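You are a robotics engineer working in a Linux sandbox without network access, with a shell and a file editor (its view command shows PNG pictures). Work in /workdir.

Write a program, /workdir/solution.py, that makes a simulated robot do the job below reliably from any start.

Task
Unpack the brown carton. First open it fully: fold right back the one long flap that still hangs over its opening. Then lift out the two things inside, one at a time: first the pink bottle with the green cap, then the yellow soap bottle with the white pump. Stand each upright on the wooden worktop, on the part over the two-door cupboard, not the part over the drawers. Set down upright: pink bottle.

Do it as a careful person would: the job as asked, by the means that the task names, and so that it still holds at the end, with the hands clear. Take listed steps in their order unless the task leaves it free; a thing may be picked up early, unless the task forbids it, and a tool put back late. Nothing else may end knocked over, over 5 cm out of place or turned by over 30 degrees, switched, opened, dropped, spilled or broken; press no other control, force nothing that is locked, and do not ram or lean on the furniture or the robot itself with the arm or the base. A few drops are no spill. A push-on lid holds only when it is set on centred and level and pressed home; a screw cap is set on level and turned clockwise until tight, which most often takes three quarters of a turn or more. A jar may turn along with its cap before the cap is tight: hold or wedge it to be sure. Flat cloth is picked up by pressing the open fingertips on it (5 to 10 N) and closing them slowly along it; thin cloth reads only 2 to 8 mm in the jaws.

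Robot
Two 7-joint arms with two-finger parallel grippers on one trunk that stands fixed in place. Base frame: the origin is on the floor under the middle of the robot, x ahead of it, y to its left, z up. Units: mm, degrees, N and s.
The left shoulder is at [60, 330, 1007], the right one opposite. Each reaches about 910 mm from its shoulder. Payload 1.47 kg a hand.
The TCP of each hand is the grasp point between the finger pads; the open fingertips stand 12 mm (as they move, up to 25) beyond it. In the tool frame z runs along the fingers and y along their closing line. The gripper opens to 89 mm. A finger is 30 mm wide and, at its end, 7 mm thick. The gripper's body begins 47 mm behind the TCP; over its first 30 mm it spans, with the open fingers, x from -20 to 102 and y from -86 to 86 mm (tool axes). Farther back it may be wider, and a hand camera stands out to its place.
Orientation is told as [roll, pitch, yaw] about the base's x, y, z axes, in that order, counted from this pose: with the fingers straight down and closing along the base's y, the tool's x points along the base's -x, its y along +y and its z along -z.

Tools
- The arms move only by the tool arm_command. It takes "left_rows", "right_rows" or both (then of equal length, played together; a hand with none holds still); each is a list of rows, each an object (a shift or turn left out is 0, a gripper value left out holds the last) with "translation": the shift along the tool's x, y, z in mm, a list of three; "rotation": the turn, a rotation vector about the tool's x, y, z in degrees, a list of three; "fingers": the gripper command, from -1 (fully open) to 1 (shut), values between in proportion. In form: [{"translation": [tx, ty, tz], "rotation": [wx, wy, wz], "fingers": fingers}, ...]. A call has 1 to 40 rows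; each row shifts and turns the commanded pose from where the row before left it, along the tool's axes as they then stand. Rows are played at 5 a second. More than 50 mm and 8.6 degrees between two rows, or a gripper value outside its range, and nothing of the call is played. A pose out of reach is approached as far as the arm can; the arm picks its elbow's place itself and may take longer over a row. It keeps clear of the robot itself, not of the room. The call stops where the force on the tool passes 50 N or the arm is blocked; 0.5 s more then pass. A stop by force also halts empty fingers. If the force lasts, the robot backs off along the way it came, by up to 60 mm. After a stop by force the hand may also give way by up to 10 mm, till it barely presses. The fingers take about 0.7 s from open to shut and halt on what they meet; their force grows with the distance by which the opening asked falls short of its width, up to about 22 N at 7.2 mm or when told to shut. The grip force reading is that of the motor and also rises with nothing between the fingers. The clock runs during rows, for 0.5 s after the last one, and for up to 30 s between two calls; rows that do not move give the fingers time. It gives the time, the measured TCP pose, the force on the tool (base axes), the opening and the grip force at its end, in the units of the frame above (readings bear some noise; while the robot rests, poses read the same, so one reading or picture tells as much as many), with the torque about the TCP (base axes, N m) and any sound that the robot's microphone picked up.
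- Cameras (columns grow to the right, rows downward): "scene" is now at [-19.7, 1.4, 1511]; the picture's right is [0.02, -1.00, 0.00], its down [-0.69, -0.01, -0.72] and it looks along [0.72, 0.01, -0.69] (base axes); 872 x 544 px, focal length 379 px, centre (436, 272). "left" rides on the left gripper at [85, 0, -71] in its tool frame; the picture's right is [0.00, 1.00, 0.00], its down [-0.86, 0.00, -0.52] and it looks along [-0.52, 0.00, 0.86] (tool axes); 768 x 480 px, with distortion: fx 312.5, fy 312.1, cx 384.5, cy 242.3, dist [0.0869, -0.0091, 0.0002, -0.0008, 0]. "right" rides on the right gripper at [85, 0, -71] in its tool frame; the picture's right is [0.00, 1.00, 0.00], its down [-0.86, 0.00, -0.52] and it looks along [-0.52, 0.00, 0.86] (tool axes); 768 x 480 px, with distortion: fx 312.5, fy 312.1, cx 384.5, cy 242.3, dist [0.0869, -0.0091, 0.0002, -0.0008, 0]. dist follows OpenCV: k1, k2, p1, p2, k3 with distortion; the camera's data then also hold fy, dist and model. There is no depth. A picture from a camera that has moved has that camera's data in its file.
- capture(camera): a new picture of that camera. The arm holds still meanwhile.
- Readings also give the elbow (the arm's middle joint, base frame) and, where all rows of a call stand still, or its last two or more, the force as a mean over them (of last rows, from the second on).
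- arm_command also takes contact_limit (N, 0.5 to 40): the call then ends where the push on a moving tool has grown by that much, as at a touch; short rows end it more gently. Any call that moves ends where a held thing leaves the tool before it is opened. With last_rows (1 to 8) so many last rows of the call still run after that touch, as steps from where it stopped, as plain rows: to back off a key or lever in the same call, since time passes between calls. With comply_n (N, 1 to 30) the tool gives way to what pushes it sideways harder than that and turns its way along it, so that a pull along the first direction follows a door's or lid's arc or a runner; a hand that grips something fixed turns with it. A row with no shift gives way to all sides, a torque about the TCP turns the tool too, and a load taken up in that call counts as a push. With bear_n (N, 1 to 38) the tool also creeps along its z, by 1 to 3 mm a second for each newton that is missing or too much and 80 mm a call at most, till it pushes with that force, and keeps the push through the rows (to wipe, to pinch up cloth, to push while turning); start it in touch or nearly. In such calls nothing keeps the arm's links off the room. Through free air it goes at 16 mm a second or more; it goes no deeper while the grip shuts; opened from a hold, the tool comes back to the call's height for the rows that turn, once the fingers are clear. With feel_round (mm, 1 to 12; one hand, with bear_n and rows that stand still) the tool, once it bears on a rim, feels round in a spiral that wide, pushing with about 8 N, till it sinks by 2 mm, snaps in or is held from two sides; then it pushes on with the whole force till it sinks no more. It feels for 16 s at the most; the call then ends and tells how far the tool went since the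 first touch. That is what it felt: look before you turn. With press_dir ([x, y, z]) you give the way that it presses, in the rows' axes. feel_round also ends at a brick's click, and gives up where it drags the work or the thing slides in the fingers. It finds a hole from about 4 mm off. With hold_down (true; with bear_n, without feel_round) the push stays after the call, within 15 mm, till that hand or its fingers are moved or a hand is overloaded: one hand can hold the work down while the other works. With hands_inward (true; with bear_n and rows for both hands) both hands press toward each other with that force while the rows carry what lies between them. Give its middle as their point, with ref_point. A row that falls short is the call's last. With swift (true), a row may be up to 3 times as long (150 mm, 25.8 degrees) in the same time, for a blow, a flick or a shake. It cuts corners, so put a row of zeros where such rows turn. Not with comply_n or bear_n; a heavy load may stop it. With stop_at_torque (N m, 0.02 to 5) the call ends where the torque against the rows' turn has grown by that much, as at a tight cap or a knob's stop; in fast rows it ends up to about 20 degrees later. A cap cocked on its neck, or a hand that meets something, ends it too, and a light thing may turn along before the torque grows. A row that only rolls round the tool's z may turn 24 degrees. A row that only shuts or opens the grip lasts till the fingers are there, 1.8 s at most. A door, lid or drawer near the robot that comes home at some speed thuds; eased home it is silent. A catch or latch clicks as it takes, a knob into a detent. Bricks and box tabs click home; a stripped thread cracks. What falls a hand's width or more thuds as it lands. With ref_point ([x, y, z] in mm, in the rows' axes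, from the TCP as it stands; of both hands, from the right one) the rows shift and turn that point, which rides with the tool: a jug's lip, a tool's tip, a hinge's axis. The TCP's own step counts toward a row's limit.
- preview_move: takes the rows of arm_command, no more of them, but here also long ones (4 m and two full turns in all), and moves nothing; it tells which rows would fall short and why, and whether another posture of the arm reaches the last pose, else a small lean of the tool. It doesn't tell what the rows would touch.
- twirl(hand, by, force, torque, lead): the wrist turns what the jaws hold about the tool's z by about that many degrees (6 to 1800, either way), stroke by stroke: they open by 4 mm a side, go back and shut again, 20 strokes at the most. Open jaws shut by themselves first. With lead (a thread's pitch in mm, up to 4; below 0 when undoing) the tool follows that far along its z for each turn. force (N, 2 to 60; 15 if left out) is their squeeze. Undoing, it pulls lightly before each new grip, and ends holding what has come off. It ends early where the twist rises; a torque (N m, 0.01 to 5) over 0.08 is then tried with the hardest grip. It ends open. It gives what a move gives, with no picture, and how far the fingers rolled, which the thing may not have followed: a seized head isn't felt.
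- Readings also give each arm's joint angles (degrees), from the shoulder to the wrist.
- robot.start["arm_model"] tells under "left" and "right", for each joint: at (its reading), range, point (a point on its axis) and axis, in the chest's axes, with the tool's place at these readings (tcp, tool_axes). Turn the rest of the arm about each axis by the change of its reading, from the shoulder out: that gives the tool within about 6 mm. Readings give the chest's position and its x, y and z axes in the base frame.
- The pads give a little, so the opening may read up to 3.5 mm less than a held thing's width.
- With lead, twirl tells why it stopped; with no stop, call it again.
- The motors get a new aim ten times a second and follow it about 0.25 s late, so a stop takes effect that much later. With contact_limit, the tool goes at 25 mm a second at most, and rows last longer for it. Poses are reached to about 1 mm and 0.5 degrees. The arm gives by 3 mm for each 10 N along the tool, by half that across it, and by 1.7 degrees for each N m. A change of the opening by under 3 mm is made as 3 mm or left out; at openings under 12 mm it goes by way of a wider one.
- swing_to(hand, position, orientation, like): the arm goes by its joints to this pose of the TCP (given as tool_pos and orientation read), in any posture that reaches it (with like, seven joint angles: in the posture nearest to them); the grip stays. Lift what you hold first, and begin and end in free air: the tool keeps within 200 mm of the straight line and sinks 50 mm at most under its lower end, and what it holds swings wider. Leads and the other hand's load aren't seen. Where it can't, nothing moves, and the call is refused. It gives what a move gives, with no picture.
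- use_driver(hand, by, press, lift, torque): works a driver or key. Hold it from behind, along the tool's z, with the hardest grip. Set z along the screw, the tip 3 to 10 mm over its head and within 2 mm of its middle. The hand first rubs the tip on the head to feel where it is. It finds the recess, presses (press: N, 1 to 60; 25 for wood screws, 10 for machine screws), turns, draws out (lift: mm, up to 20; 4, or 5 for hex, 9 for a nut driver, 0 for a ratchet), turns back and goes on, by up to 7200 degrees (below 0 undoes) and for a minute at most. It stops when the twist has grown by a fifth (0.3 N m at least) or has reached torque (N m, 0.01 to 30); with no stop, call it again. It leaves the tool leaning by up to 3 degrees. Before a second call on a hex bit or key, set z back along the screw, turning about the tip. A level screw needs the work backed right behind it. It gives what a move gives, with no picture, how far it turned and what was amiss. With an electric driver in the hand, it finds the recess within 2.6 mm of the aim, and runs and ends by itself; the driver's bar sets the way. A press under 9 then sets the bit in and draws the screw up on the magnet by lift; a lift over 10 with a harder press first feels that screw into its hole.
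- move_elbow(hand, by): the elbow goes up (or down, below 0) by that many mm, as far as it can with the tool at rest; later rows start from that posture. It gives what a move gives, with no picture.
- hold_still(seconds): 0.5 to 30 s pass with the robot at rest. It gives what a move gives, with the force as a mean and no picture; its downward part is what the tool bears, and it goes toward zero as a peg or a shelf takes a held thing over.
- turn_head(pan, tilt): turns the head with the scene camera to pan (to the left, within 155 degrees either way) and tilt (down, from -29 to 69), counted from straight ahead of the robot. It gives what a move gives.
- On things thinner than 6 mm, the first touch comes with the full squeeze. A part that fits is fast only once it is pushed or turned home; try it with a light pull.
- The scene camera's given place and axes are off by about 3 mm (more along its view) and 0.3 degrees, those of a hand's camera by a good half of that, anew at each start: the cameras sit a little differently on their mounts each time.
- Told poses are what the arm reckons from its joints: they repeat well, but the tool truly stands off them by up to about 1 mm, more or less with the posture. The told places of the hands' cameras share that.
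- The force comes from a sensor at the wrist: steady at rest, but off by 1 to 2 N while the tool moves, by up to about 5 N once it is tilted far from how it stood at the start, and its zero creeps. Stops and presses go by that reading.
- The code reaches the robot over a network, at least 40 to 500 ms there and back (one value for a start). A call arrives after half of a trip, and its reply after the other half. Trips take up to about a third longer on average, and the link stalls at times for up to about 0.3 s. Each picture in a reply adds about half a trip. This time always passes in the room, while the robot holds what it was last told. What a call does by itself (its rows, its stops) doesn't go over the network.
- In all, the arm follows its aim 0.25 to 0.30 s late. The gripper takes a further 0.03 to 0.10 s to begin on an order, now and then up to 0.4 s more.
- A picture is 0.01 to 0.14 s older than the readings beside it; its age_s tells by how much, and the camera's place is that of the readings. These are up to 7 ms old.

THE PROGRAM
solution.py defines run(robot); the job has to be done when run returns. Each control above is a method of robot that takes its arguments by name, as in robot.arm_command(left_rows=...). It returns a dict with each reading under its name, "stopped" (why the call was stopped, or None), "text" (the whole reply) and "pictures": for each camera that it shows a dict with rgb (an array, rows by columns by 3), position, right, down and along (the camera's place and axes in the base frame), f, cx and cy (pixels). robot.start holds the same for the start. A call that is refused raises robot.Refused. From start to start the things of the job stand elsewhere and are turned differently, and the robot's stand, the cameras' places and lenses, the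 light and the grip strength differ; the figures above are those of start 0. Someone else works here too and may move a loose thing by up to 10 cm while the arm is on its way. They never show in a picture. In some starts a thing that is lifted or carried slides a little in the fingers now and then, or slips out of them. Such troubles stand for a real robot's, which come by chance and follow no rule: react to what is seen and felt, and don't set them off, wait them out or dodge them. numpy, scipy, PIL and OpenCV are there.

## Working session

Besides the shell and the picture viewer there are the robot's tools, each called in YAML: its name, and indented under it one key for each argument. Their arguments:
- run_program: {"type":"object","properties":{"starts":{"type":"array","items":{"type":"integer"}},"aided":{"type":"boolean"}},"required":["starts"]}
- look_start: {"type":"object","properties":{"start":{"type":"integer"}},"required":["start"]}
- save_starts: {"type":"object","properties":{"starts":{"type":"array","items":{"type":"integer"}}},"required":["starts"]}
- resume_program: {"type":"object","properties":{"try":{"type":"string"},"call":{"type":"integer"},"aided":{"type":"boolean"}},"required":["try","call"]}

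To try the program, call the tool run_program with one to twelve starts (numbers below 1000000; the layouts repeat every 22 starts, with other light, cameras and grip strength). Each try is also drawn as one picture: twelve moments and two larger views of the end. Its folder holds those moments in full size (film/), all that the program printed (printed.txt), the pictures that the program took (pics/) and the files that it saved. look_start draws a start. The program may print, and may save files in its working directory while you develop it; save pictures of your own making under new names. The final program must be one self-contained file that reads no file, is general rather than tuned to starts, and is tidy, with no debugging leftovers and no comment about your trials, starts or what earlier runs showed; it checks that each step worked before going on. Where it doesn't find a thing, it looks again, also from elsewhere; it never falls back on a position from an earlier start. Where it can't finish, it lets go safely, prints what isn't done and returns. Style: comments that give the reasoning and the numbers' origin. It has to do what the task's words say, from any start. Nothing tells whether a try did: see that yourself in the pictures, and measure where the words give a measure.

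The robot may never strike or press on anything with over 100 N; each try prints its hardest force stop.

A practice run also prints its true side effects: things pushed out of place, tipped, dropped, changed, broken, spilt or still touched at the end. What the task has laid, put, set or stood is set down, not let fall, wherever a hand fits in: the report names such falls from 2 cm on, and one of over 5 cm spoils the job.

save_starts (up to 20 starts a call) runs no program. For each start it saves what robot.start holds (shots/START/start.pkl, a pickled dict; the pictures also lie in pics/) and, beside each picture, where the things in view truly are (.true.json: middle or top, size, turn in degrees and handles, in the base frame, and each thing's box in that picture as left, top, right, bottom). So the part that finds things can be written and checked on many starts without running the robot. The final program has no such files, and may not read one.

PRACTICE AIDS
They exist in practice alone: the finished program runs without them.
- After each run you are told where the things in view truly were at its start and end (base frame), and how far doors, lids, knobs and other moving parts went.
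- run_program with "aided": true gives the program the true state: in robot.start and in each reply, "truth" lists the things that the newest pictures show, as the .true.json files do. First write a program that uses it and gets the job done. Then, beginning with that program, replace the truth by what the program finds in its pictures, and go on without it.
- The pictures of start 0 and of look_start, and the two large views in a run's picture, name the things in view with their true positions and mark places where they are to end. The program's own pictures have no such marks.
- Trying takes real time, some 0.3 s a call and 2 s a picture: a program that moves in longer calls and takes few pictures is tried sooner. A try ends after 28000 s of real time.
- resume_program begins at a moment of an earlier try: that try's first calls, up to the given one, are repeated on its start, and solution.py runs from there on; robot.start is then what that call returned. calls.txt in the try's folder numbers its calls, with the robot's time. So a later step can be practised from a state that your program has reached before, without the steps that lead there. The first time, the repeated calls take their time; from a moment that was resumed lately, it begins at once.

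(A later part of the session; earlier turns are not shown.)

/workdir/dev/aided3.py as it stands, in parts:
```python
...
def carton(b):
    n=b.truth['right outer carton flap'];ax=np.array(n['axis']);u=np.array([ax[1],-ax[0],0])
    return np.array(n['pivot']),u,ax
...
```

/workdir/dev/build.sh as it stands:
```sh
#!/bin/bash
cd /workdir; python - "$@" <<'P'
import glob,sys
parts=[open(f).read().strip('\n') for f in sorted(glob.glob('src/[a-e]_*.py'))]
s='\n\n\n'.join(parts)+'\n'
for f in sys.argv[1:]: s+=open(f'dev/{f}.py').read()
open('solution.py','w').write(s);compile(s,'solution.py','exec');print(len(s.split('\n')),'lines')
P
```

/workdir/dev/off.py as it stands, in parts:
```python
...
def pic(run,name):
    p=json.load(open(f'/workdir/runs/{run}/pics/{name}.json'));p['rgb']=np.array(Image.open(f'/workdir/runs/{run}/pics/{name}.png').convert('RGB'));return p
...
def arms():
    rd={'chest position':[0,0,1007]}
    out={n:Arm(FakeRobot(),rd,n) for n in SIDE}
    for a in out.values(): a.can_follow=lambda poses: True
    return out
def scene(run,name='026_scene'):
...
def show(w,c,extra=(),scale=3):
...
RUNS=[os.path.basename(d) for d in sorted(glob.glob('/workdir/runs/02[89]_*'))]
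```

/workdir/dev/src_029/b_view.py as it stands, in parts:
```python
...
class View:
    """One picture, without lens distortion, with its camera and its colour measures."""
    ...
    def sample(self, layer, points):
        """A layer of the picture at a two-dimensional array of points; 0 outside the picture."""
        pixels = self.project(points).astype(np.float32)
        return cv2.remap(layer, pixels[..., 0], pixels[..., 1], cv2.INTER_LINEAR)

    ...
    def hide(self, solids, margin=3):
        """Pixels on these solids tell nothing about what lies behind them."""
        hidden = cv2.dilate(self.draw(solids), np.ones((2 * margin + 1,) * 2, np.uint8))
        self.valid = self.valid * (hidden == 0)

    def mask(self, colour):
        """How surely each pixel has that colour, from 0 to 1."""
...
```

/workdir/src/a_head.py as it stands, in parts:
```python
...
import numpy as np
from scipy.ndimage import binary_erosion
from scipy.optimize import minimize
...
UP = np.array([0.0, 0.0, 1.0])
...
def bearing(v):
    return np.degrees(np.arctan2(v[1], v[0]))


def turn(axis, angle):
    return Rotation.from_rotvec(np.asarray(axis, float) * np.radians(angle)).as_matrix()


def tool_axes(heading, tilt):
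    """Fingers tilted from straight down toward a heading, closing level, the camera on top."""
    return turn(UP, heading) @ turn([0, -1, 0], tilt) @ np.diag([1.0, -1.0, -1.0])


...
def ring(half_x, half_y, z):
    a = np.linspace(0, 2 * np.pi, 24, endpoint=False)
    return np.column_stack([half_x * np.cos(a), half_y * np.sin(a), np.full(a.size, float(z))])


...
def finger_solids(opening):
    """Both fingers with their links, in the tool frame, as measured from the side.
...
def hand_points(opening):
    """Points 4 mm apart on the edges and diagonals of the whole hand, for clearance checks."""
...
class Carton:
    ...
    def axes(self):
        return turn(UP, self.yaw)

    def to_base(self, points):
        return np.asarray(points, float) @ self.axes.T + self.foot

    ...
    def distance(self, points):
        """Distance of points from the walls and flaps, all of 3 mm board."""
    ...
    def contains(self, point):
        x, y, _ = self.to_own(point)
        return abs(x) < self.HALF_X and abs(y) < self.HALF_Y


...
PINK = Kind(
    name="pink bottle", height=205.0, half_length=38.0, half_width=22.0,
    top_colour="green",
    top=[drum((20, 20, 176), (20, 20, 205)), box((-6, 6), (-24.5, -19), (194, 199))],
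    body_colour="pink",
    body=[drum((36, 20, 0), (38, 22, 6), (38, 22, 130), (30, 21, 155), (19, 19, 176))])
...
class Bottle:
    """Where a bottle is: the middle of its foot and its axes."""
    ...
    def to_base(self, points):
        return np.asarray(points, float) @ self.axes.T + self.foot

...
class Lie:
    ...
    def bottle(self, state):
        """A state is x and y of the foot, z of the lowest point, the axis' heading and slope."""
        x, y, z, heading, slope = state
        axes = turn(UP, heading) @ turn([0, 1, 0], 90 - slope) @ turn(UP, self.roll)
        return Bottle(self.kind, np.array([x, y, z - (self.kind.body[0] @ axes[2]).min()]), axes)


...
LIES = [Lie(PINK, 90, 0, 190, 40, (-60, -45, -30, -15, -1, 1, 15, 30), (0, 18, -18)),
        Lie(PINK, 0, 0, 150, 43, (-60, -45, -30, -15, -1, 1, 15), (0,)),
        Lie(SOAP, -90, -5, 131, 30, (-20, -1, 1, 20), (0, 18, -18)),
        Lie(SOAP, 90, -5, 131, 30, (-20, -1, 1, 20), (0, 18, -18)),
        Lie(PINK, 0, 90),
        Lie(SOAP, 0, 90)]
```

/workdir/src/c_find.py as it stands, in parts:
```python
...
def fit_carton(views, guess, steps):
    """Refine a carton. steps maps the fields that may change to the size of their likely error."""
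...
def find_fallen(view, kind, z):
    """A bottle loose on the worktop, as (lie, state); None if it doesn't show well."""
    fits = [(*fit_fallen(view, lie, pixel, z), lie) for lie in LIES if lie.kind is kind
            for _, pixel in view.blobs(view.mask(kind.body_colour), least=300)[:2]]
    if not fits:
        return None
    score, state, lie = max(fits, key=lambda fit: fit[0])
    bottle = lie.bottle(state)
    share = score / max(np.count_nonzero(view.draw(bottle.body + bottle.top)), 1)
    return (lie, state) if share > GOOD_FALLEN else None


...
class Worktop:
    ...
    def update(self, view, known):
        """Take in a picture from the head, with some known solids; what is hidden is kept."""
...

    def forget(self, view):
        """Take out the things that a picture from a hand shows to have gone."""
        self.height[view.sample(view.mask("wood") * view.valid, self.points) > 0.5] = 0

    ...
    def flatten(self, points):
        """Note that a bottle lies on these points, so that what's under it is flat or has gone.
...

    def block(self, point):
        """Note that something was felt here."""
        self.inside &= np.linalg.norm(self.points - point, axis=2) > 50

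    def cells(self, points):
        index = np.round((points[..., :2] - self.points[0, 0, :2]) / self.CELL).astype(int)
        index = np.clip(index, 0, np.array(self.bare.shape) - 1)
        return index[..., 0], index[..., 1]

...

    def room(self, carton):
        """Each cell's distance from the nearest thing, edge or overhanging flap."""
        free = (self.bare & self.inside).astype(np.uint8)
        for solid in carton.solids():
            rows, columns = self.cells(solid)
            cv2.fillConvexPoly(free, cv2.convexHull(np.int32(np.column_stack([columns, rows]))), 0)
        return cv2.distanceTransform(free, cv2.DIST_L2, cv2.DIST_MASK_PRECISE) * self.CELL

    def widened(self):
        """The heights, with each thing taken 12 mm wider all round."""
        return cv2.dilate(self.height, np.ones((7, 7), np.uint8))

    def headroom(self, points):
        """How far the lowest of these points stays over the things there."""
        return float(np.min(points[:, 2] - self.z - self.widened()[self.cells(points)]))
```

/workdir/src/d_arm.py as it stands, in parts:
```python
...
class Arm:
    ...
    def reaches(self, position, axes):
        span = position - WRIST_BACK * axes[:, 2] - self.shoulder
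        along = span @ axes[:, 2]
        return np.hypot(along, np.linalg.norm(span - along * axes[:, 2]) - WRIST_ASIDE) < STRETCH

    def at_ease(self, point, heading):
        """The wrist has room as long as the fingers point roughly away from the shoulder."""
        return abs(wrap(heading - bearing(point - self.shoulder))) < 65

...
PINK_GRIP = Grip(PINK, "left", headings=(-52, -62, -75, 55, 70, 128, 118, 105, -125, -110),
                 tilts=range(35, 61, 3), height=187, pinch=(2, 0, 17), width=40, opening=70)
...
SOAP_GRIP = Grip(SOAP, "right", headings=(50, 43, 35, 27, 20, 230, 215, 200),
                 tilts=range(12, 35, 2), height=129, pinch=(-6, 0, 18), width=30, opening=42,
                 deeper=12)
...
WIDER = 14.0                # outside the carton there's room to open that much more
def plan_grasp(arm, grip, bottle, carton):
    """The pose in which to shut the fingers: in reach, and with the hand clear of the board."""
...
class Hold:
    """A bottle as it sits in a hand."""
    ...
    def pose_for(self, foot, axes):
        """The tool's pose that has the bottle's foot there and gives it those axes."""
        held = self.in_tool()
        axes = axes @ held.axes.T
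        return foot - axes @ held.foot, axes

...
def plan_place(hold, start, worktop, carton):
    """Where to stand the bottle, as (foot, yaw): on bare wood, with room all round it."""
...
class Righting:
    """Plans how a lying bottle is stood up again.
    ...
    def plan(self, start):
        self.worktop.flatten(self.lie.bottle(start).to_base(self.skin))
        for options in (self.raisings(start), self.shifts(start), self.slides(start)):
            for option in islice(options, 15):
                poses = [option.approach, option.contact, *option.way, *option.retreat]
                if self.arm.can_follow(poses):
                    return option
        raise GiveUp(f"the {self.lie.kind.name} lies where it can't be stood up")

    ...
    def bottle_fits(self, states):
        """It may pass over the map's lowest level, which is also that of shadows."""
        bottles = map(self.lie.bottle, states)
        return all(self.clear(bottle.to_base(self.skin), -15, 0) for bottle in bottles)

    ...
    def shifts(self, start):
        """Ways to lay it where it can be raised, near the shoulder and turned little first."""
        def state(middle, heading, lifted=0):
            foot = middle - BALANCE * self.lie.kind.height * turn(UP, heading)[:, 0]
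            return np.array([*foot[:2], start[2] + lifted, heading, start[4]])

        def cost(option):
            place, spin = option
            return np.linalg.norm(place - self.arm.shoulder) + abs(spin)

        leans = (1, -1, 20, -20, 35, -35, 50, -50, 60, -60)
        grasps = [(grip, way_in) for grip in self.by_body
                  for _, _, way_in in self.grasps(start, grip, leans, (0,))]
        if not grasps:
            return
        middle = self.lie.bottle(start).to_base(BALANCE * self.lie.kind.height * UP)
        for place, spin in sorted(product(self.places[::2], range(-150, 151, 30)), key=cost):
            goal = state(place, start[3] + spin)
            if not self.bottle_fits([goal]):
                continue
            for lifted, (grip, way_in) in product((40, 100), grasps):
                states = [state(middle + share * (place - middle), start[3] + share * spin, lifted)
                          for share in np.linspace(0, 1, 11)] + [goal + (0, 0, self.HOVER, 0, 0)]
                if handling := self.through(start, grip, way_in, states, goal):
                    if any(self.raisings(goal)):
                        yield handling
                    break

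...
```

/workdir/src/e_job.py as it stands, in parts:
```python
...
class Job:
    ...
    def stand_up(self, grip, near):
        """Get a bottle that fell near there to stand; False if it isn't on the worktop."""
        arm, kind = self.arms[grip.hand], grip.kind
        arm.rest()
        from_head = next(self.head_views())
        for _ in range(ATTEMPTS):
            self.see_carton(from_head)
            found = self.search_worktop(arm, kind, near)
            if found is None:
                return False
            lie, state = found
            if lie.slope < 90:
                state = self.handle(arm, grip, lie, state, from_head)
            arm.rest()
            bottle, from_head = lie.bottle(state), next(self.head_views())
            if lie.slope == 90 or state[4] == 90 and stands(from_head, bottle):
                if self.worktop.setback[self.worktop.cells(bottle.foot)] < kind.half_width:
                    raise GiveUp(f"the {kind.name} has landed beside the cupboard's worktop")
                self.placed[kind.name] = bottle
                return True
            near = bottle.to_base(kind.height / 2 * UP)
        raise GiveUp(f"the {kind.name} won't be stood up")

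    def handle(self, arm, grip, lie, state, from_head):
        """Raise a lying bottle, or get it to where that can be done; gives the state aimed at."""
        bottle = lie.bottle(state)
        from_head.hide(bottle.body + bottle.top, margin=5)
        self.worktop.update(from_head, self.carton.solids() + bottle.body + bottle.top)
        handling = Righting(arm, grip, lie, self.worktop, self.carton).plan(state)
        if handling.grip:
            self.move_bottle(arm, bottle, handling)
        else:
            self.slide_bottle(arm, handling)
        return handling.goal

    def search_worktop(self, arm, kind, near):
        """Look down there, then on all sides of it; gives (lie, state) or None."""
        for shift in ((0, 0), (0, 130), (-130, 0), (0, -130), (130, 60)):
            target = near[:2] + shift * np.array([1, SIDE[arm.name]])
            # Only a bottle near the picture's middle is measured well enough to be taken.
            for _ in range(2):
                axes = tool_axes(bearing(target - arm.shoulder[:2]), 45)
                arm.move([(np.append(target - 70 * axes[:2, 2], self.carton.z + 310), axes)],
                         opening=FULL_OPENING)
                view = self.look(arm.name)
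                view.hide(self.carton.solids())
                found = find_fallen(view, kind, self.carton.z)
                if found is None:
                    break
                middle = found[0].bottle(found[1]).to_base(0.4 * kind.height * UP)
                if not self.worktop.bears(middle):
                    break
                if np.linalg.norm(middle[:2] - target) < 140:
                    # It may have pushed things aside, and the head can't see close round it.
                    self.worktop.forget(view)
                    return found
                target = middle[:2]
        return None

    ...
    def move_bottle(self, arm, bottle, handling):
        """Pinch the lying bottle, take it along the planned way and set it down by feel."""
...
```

View /tmp/v.png

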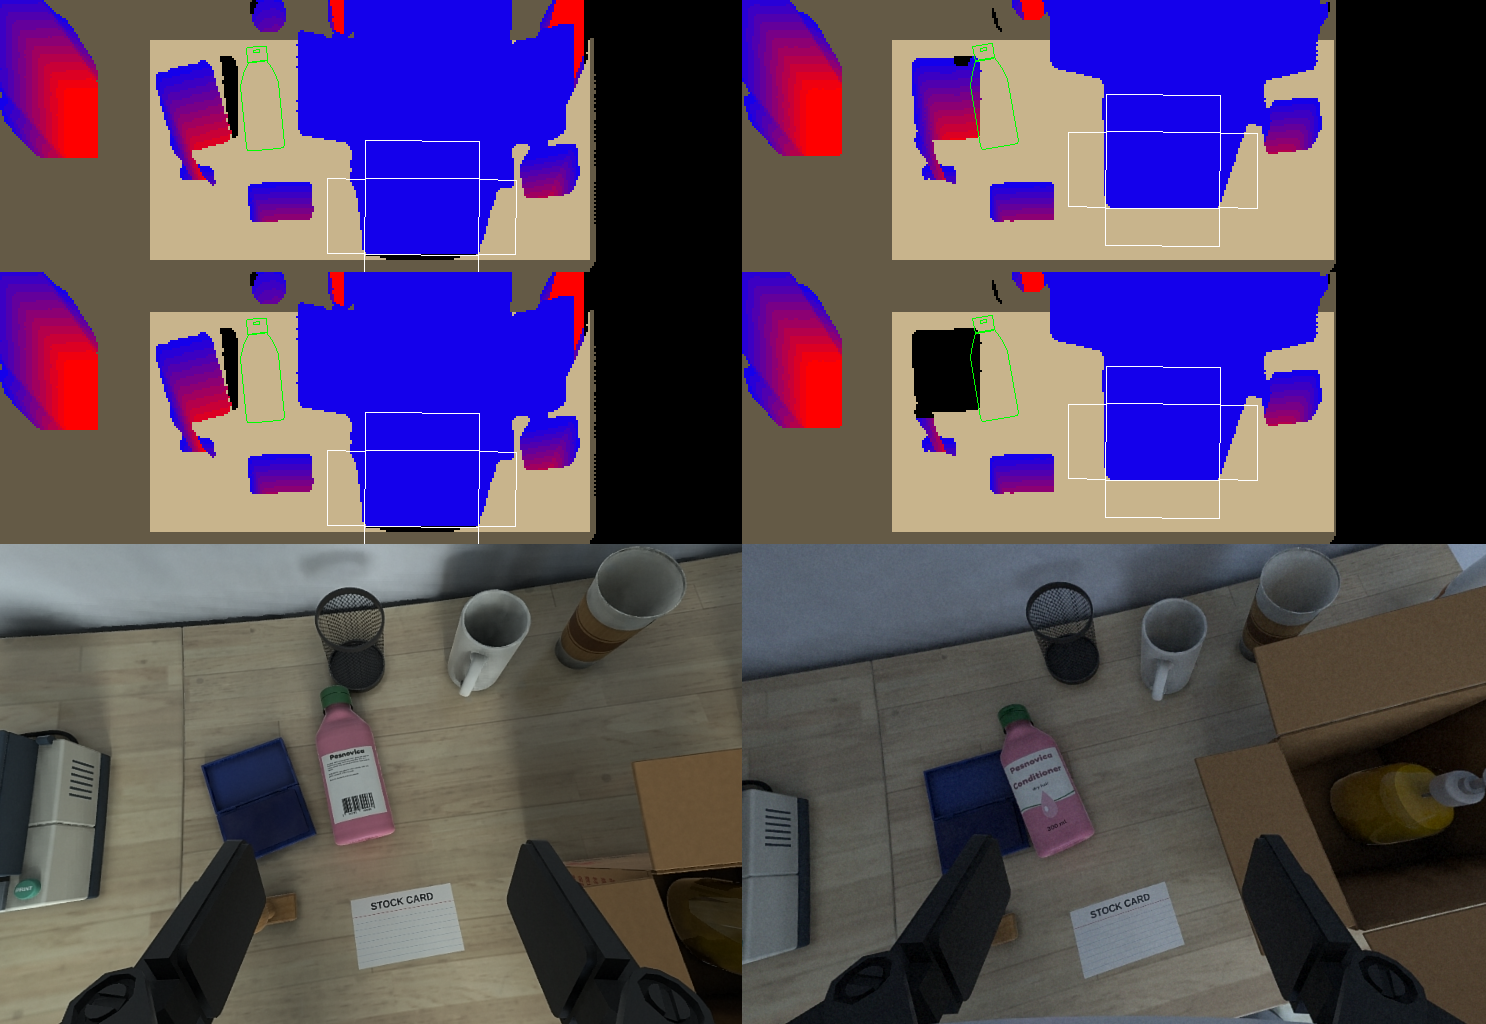

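```bash
cd /workdir && cat > /tmp/mc3.py <<'P'
exec(open('/workdir/dev/off.py').read())
import time,copy
from collections import Counter
from multiprocessing import Pool
cv2.setNumThreads(1)
def one(k):
    run=RUNS[k];A=arms();rng=np.random.default_rng(100+k);out=Counter()
    v,c,w0=scene(run)
    b=Bottle(PINK,c.to_base([0,50,5]),c.axes)
    foot,yaw=plan_place(Hold(A['left'],PINK_GRIP,b,plan_grasp(A['left'],PINK_GRIP,b,c)),b.foot,w0,c)
    broad=cv2.dilate(cv2.morphologyEx(np.uint8(w0.height>10),cv2.MORPH_OPEN,np.ones((11,11))),np.ones((7,7)))>0
    y=w0.points[...,1];sel=broad&(y>c.y+114)&(w0.setback>0)&(w0.height<160)
    slender=(w0.height>30)&~broad&(w0.depth<300)&(y>c.y+114)&(w0.setback>0)
    n=0
    while n<10:
        h=rng.uniform(0,360)
        st=np.array([*(foot[:2]+rng.normal(0,35,2)+22*turn(UP,h)[:2,0]),870,h,0]);lie=LIES[0]
        R=Righting(A['left'],PINK_GRIP,lie,w0,c);pts=lie.bottle(st).to_base(R.skin)
        if c.distance(pts).min()<0 or any(c.contains(p) for p in pts) or slender[w0.cells(pts)].any(): continue
        n+=1;q=''
        for cap in (None,30):
            w=copy.deepcopy(w0)
            if cap: w.height[sel]=np.minimum(w.height[sel],cap)
            R=Righting(A['left'],PINK_GRIP,lie,w,c)
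            try: r=R.plan(st);q+='R' if r.goal[4]==90 else 'L' if r.grip else 'S'
            except GiveUp: q+='-'
        out[q]+=1
    return out
with Pool(2) as p: print(sum(p.map(one,range(22)),Counter()))
P
time OMP_NUM_THREADS=1 OPENBLAS_NUM_THREADS=1 timeout 570 python /tmp/mc3.py
```

```text
Counter({'LL': 63, 'RR': 57, 'SS': 49, '--': 23, 'SL': 16, '-S': 8, '-L': 3, 'LR': 1})
real	4m4.022s
user	7m34.921s
sys	0m0.282s
```

```bash
cd /workdir && python - <<'P'
def sub(f,a,b):
    s=open(f).read(); assert s.count(a)==1,(f,a,s.count(a)); open(f,'w').write(s.replace(a,b))
s=open('src/c_find.py').read()
i=s.index('    def forget(self, view):');j=s.index('    def block(self, point):')
s=s[:i]+'''    def update_about(self, bottle, from_head, from_above, carton):
        """Take in both pictures of a fallen bottle, which may have pushed things aside.

        To the head a flat card looks as high as it's long, up to 160 mm. But a thing over 30 mm
        high hides a stretch of wood that shows from above, and what the bottle lies on is flat.
        Neither tells anything about a slender thing, so only patches over 44 mm wide are lowered.
        """
        solids = bottle.body + bottle.top
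        wood, seen = (from_above.sample(layer, self.points) > 0.5
                      for layer in (from_above.mask("wood"), from_above.valid))
        self.height[wood & seen] = 0        # for the cells that the bottle hides from the head
        from_head.hide(solids, margin=5)
        self.update(from_head, carton.solids() + solids)
        height, under = self.height, self.cover(solids)
        broad = binary_dilation(binary_opening(height > 10, np.ones((11, 11))), np.ones((7, 7)))
        patches, _ = label(broad)
        stretch = binary_erosion((wood | ~seen) & (height > 0) & (height <= 60), np.ones((7, 7)))
        low = broad & ~np.isin(patches, patches[stretch | (height >= 160)])
        height[low] = np.minimum(height[low], 30)
        flat = broad & np.isin(patches, patches[under]) | binary_dilation(under, np.ones((7, 7)))
        # The lowest level is that of shadows and of the wood behind the carton.
        height[flat & (height < 160) | (height <= 10)] = 0

    def slab(self, inset):
        """The cells over the cupboard, and those beyond its ends where the wood goes on."""
        wood = self.bare.mean(axis=0, where=(self.depth > 15) & (self.depth < 120)) > 0.7
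        goes_on = binary_erosion(wood, iterations=6, border_value=1)
        return (self.setback > inset) | (self.depth > inset) & goes_on

'''+s[j:]
open('src/c_find.py','w').write(s)
sub('src/c_find.py','''    def room(self, carton):
        """Each cell's distance from the nearest thing, edge or overhanging flap."""
        free = (self.bare & self.inside).astype(np.uint8)
        for solid in carton.solids():
            rows, columns = self.cells(solid)
            cv2.fillConvexPoly(free, cv2.convexHull(np.int32(np.column_stack([columns, rows]))), 0)
        return cv2.distanceTransform(free, cv2.DIST_L2, cv2.DIST_MASK_PRECISE) * self.CELL

    def widened(self):
        """The heights, with each thing taken 12 mm wider all round."""
        return cv2.dilate(self.height, np.ones((7, 7), np.uint8))

    def headroom(self, points):
        """How far the lowest of these points stays over the things there."""
        return float(np.min(points[:, 2] - self.z - self.widened()[self.cells(points)]))''','''    def cover(self, solids):
        """The cells under these solids."""
        under = np.zeros(self.bare.shape, np.uint8)
        for solid in solids:
            rows, columns = self.cells(solid)
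            cv2.fillConvexPoly(under, cv2.convexHull(np.int32(np.column_stack([columns, rows]))), 1)
        return under > 0

    def room(self, carton):
        """Each cell's distance from the nearest thing, edge or overhanging flap."""
        free = np.uint8(self.bare & self.inside & ~self.cover(carton.solids()))
        return cv2.distanceTransform(free, cv2.DIST_L2, cv2.DIST_MASK_PRECISE) * self.CELL

    def headroom(self, points):
        """How far the lowest of these points stays over the things, each taken 12 mm wider."""
        widened = cv2.dilate(self.height, np.ones((7, 7), np.uint8))
        return float(np.min(points[:, 2] - self.z - widened[self.cells(points)]))''')
sub('src/a_head.py','import binary_erosion','import binary_dilation, binary_erosion, binary_opening, label')
sub('src/d_arm.py','''        self.worktop.flatten(self.lie.bottle(start).to_base(self.skin))
''','')
sub('src/d_arm.py','''"""It may pass over the map's lowest level, which is also that of shadows."""''','''"""It may brush the map's lowest levels, which a thing's blurred rim gives too."""''')
sub('src/e_job.py','''                    # It may have pushed things aside, and the head can't see close round it.
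                    self.worktop.forget(view)
                    return found
''','''                    return (*found, view)
''')
sub('src/e_job.py','gives (lie, state) or None."""','gives (lie, state, picture) or None."""')
sub('src/e_job.py','''            lie, state = found
            if lie.slope < 90:
                state = self.handle(arm, grip, lie, state, from_head)
''','''            lie, state, from_above = found
            if lie.slope < 90:
                self.worktop.update_about(lie.bottle(state), from_head, from_above, self.carton)
                state = self.handle(arm, grip, lie, state)
''')
sub('src/e_job.py','''    def handle(self, arm, grip, lie, state, from_head):''','''    def handle(self, arm, grip, lie, state):''')
sub('src/e_job.py','''        bottle = lie.bottle(state)
        from_head.hide(bottle.body + bottle.top, margin=5)
        self.worktop.update(from_head, self.carton.solids() + bottle.body + bottle.top)
''','')
sub('src/e_job.py','self.move_bottle(arm, bottle, handling)','self.move_bottle(arm, lie.bottle(state), handling)')
P
cat > /tmp/a.py <<'P'
exec(open('/workdir/dev/off.py').read())
import re,time
A=arms();ims=[]
for run,kind in [('033_start160','p'),('029_start171','p'),('033_start149','p'),('033_start150','p'),('033_start152','p'),('033_start154','p'),('028_start157','p'),('029_start164','p'),('029_start162','s'),('027_start144','ps'),('027_start145','ps'),('027_start149','ps')]:
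  for k in kind:
    g=PINK_GRIP if k=='p' else SOAP_GRIP
    pics=sorted(os.path.basename(f)[:-4] for f in glob.glob(f'/workdir/runs/{run}/pics/*.png'))
    v,c,w=scene(run,[p for p in pics if 'scene' in p and p>='024'][1]);cast=View(pic(run,'000_'+g.hand)).cast
    for i,hand in enumerate(pics):
        if g.hand not in hand or hand<'040' or 'scene' not in pics[i-1]: continue
        p=pic(run,hand)
        if not(1270<p['position'][2]<1310): continue
        hv=View(p,cast);ax=tool_axes(0,0);Rm=hv.axes@np.array([[0,1,0],[-.86,0,-.52],[-.52,0,.86]]);pos=hv.origin-Rm@(85,0,-71)
        if abs(pos[2]-1180)>8: continue
        hv.hide([s@Rm.T+pos for s in finger_solids(88.7)])
        fh=View(pic(run,pics[i-1]),v.cast);c=fit_carton([fh],c,dict(x=6,y=6,yaw=2));hv.hide(c.solids())
        f=find_fallen(hv,g.kind,870)
        if not f or f[0].slope==90: continue
        lie,st=f;b=lie.bottle(st);w.update_about(b,fh,hv,c);t=time.time();ex=[]
        try: r=Righting(A[g.hand],g,lie,w,c).plan(st);o=('R' if r.goal[4]==90 else 'L' if r.grip else 'S')+str(r.goal);gb=lie.bottle(r.goal);ex=[(s,(255,255,0)) for s in gb.body+gb.top]
        except GiveUp as e: o='-'
        print(run,k,hand,st,o,f'{time.time()-t:.1f}s')
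        ims.append(cv2.resize(show(w,c,[(s,(0,255,0)) for s in b.body+b.top]+ex,2)[:,:-120],(466,202)));break
ims+=[0*ims[0]]*(-len(ims)%3)
Image.fromarray(np.vstack([np.hstack(ims[i:i+3]) for i in range(0,len(ims),3)])).save('/tmp/v.png')
P
python /tmp/a.py
```

```text
033_start160 p 071_left [739.6 264.9 870.  365.3   0. ] S[712.5 251.9 870.  365.3   0. ] 2.2s
029_start171 p 050_left [745.4 226.9 870.    9.8   0. ] L[516.1 327.1 870.   39.8   0. ] 0.4s
033_start149 p 056_left [710.7 171.7 870.  -30.6   0. ] L[572.9 474.9 870.  -90.6   0. ] 0.6s
033_start150 p 056_left [647.  222.5 870.  318.    0. ] L[520.1 420.2 870.  318.    0. ] 0.1s
033_start152 p 056_left [682.9 262.4 870.  304.2   0. ] L[532.2 438.4 870.  304.2   0. ] 0.1s
033_start154 p 057_left [724.7 184.3 870.  361.9   0. ] S[695.2 190.  870.  361.9   0. ] 0.6s
028_start157 p 078_left [765.8 220.1 870.  147.4   0. ] R[772.  211.  870.  -32.6  90. ] 0.4s
029_start162 s 098_right [ 632.  -380.1  870.   196.1   -5. ] R[ 648.  -335.   870.    16.1   90. ] 0.1s
027_start144 p 057_left [745.3 197.6 870.  141.4   0. ] R[754.  188.  870.    6.4  90. ] 0.3s
027_start145 p 056_left [713.8 311.4 870.  163.8   0. ] R[600.  348.  870.   73.8  90. ] 0.2s
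027_start145 s 110_right [ 614.1 -225.9  870.   193.5   -5. ] R[ 620.  -232.   870.    58.5   90. ] 0.1s
027_start149 p 068_left [703.6 163.7 870.  138.7   0. ] R[732.  157.  870.    3.7  90. ] 0.3s
027_start149 s 151_right [1120.  -380.3  870.   152.8   -5. ] - 0.1s
```

View /tmp/v.png

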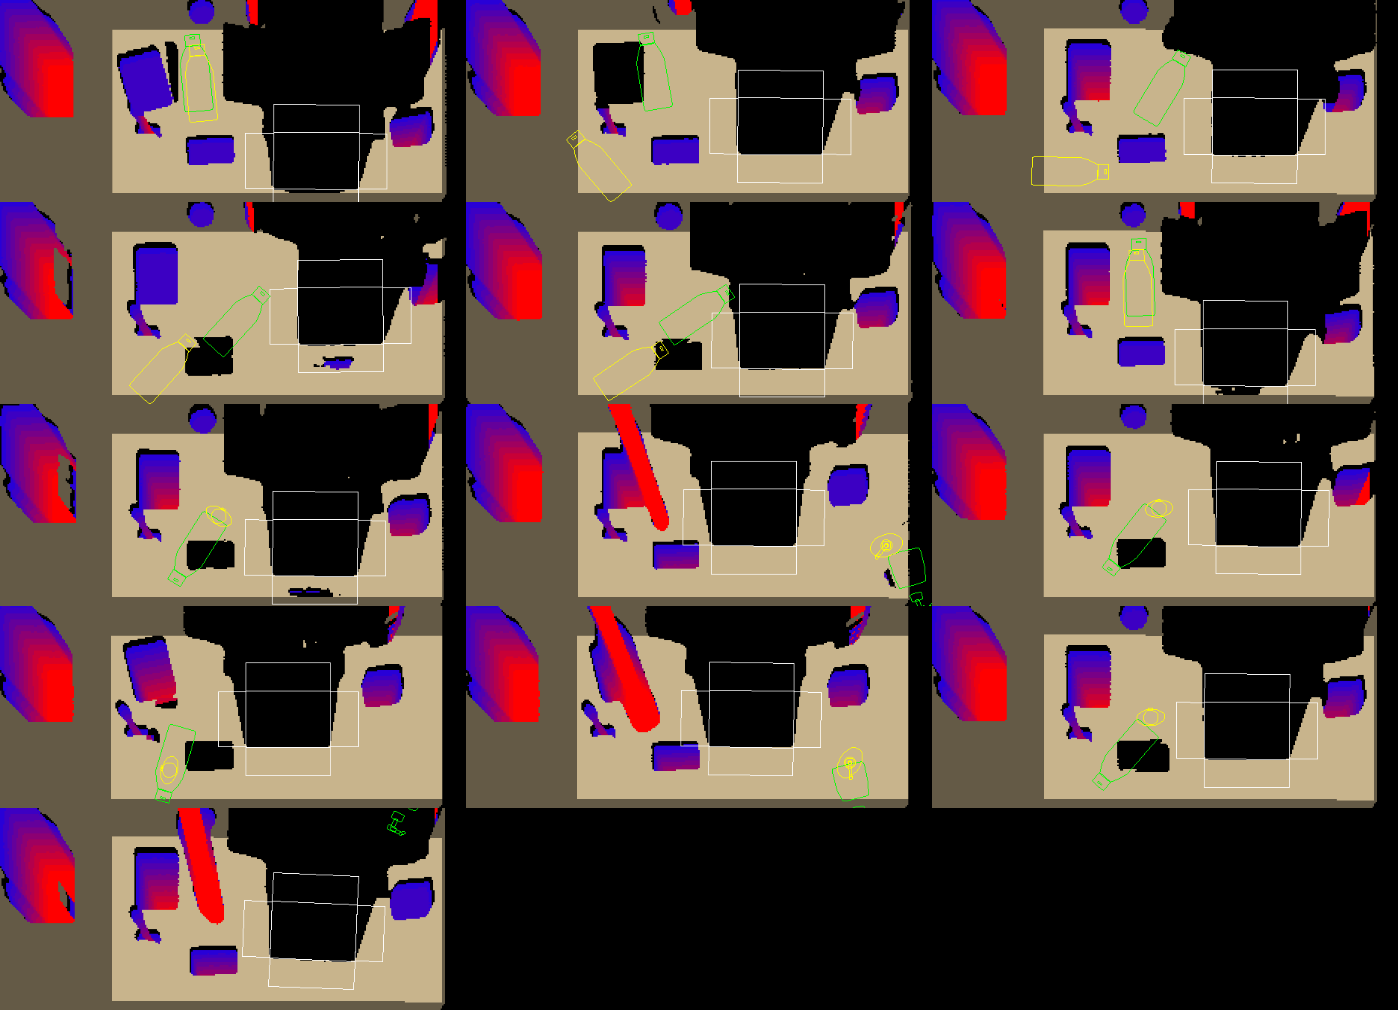

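```bash
cd /workdir && python - <<'P'
def sub(f,a,b):
    s=open(f).read(); assert s.count(a)==1,(f,a,s.count(a)); open(f,'w').write(s.replace(a,b))
sub('src/d_arm.py','''            if not self.bottle_fits([goal]):
''','''            # Its foot has to lie on the wood, which is to bear it as it's raised.
            if self.worktop.depth[self.worktop.cells(goal)] < 25 or not self.bottle_fits([goal]):
''')
P
cat > /tmp/pl2.py <<'P'
exec(open('/workdir/dev/off.py').read())
A=arms()
def options(hold,start,worktop,carton):
    arm, grip, kind = hold.arm, hold.grip, hold.grip.kind
    room = worktop.room(carton);outline = ring(kind.half_length, kind.half_width, 0);out=[]
    hand = hand_points(grip.opening + WIDER)[::3]
    for point in worktop.points[::2, ::2][room[::2, ::2] > 30]:
        for aside in (0, 10,20, -10,-20, 30,40, -40, 70, -70):
            for yaw in bearing(point) + aside + np.array([0, 180]):
                position, axes = hold.pose_for(point + 50 * UP, turn(UP, yaw))
                if not (arm.at_ease(point, bearing(axes[:, 0])) and arm.reaches(position, axes)): continue
                margin = room[worktop.cells(point + outline @ turn(UP, yaw).T)].min()
                if margin<8: continue
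                n=turn(UP,yaw)[:,1]
                top=min(worktop.setback[worktop.cells(point+s*100*n)] for s in(1,-1))
                out.append((point[0],point[1],yaw,aside,margin,np.linalg.norm((point-start)[:2]),worktop.setback[worktop.cells(point)],top))
    return np.array(out)
res=[]
for run in RUNS[:22]:
    v,c,w=scene(run);g=SOAP_GRIP
    b=Bottle(g.kind,c.to_base([0,-50,5]),c.axes);arm=A[g.hand]
    o=options(Hold(arm,g,b,plan_grasp(arm,g,b,c)),b.foot,w,c);res.append((run,c.x,c.y,o))
pickle.dump(res,open('/tmp/pl2.pkl','wb'))
for run,x,y,o in res:
    base=np.minimum(o[:,4],30)-.4*np.abs(o[:,3])-.08*o[:,5]+.1*np.minimum(o[:,6],168)
    t=f'{run[-3:]} {x:.0f} {y:4.0f}'
    for wt in(0,.3,.6):
        r=o[np.argmax(base+wt*np.minimum(o[:,7],50))];t+=' | %3.0f %4.0f yaw%4.0f as%4.0f m%3.0f sb%4.0f top%4.0f'%tuple(r[[0,1,2,3,4,6,7]])
    print(t)
P
python /tmp/pl2.py
```

```text
150 737 -102 | 596 -308 yaw -27 as   0 m 30 sb  76 top  -4 | 596  108 yaw  10 as   0 m 28 sb  76 top  60 | 596  108 yaw  10 as   0 m 28 sb  76 top  60
151 636  -48 | 599 -305 yaw -27 as   0 m 32 sb  76 top  -4 | 599 -305 yaw -27 as   0 m 32 sb  76 top  -4 | 607 -297 yaw -36 as -10 m 24 sb  84 top  12
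152 665  -47 | 624 -302 yaw -26 as   0 m 32 sb  84 top  -8 | 616 -302 yaw -26 as   0 m 32 sb  84 top  -4 | 640 -310 yaw -66 as -40 m 32 sb  76 top  32
153 762  -52 | 610 -231 yaw -21 as   0 m 32 sb  92 top  56 | 610 -231 yaw -21 as   0 m 32 sb  92 top  56 | 610 -231 yaw -21 as   0 m 32 sb  92 top  56
154 613  -97 | 578 -370 yaw -33 as   0 m 29 sb  68 top  -8 | 578 -346 yaw -31 as   0 m 24 sb  68 top  16 | 578 -346 yaw -31 as   0 m 24 sb  68 top  16
155 697  -46 | 658 -297 yaw -24 as   0 m 32 sb  92 top   0 | 594 -289 yaw -26 as   0 m 32 sb  76 top  12 | 666 -305 yaw -65 as -40 m 28 sb  84 top  40
156 661  -95 | 626 -354 yaw -29 as   0 m 32 sb  92 top   4 | 626 -346 yaw -29 as   0 m 28 sb 100 top  12 | 626 -346 yaw -39 as -10 m 28 sb 100 top  24
157 686  -47 | 644 -305 yaw -25 as   0 m 32 sb  84 top  -8 | 628 -305 yaw -26 as   0 m 32 sb  76 top  -4 | 644 -305 yaw -35 as -10 m 32 sb  84 top   4
158 656  -48 | 612 -308 yaw -27 as   0 m 36 sb  84 top  -4 | 612 -300 yaw -26 as   0 m 28 sb  92 top   4 | 620 -300 yaw -36 as -10 m 28 sb  92 top  12
159 610  -50 | 574 -297 yaw -27 as   0 m 24 sb  68 top   4 | 574 -297 yaw -27 as   0 m 24 sb  68 top   4 | 582 -297 yaw -37 as -10 m 24 sb  76 top  12
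160 604  -47 | 584 -310 yaw -28 as   0 m 20 sb  68 top -12 | 584 -286 yaw -26 as   0 m 16 sb  68 top  12 | 584 -286 yaw -26 as   0 m 16 sb  68 top  12
161 684   -3 | 646 -257 yaw -22 as   0 m 32 sb  84 top  -8 | 646 -257 yaw -22 as   0 m 32 sb  84 top  -8 | 582 -249 yaw -33 as -10 m 31 sb  68 top   8
162 722   20 | 680 -231 yaw -19 as   0 m 32 sb 164 top  68 | 680 -231 yaw -19 as   0 m 32 sb 164 top  68 | 680 -231 yaw -19 as   0 m 32 sb 164 top  68
163 730   32 | 684 -220 yaw -18 as   0 m 32 sb 172 top  76 | 684 -220 yaw -18 as   0 m 32 sb 172 top  76 | 684 -220 yaw -18 as   0 m 32 sb 172 top  76
164 602  -55 | 580 -309 yaw -28 as   0 m 20 sb  68 top   4 | 580 -309 yaw -38 as -10 m 24 sb  68 top   8 | 580 -301 yaw -27 as   0 m 18 sb  68 top  12
165 606 -102 | 586 -384 yaw -33 as   0 m 24 sb  68 top -16 | 586 -344 yaw -30 as   0 m 16 sb  68 top  16 | 594 -336 yaw -29 as   0 m  8 sb  76 top  28
166 730  -77 | 598 -300 yaw -27 as   0 m 34 sb  84 top   4 | 590 -252 yaw -23 as   0 m 24 sb  76 top  36 | 582   92 yaw   9 as   0 m 24 sb  68 top  52
167 729   22 | 686 -236 yaw -19 as   0 m 34 sb 156 top  60 | 686 -236 yaw -19 as   0 m 34 sb 156 top  60 | 686 -236 yaw -19 as   0 m 34 sb 156 top  60
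168 687  -55 | 646 -317 yaw -26 as   0 m 36 sb  84 top  -4 | 654 -309 yaw -25 as   0 m 28 sb  92 top   0 | 654 -309 yaw -35 as -10 m 28 sb  92 top  12
169 599  -54 | 569 -297 yaw -28 as   0 m 20 sb  60 top   4 | 569 -297 yaw -28 as   0 m 20 sb  60 top   4 | 569 -297 yaw -28 as   0 m 20 sb  60 top   4
170 621    4 | 583 -253 yaw -23 as   0 m 32 sb  76 top -16 | 583 -245 yaw -23 as   0 m 28 sb  76 top  -8 | 583 -245 yaw -23 as   0 m 28 sb  76 top  -8
171 697  -99 | 616 -351 yaw -30 as   0 m 30 sb  92 top   4 | 592 -343 yaw -30 as   0 m 30 sb  76 top  12 | 672 -359 yaw -68 as -40 m 28 sb  84 top  48
```

```bash
cd /workdir && dev/build.sh awaytest logwrap && awk 'length>100' src/*.py; python -m pyflakes solution.py 2>/dev/null | head
```

```text
1773 lines
        """The handling that takes the bottle through these states; None if something's in the way."""
```

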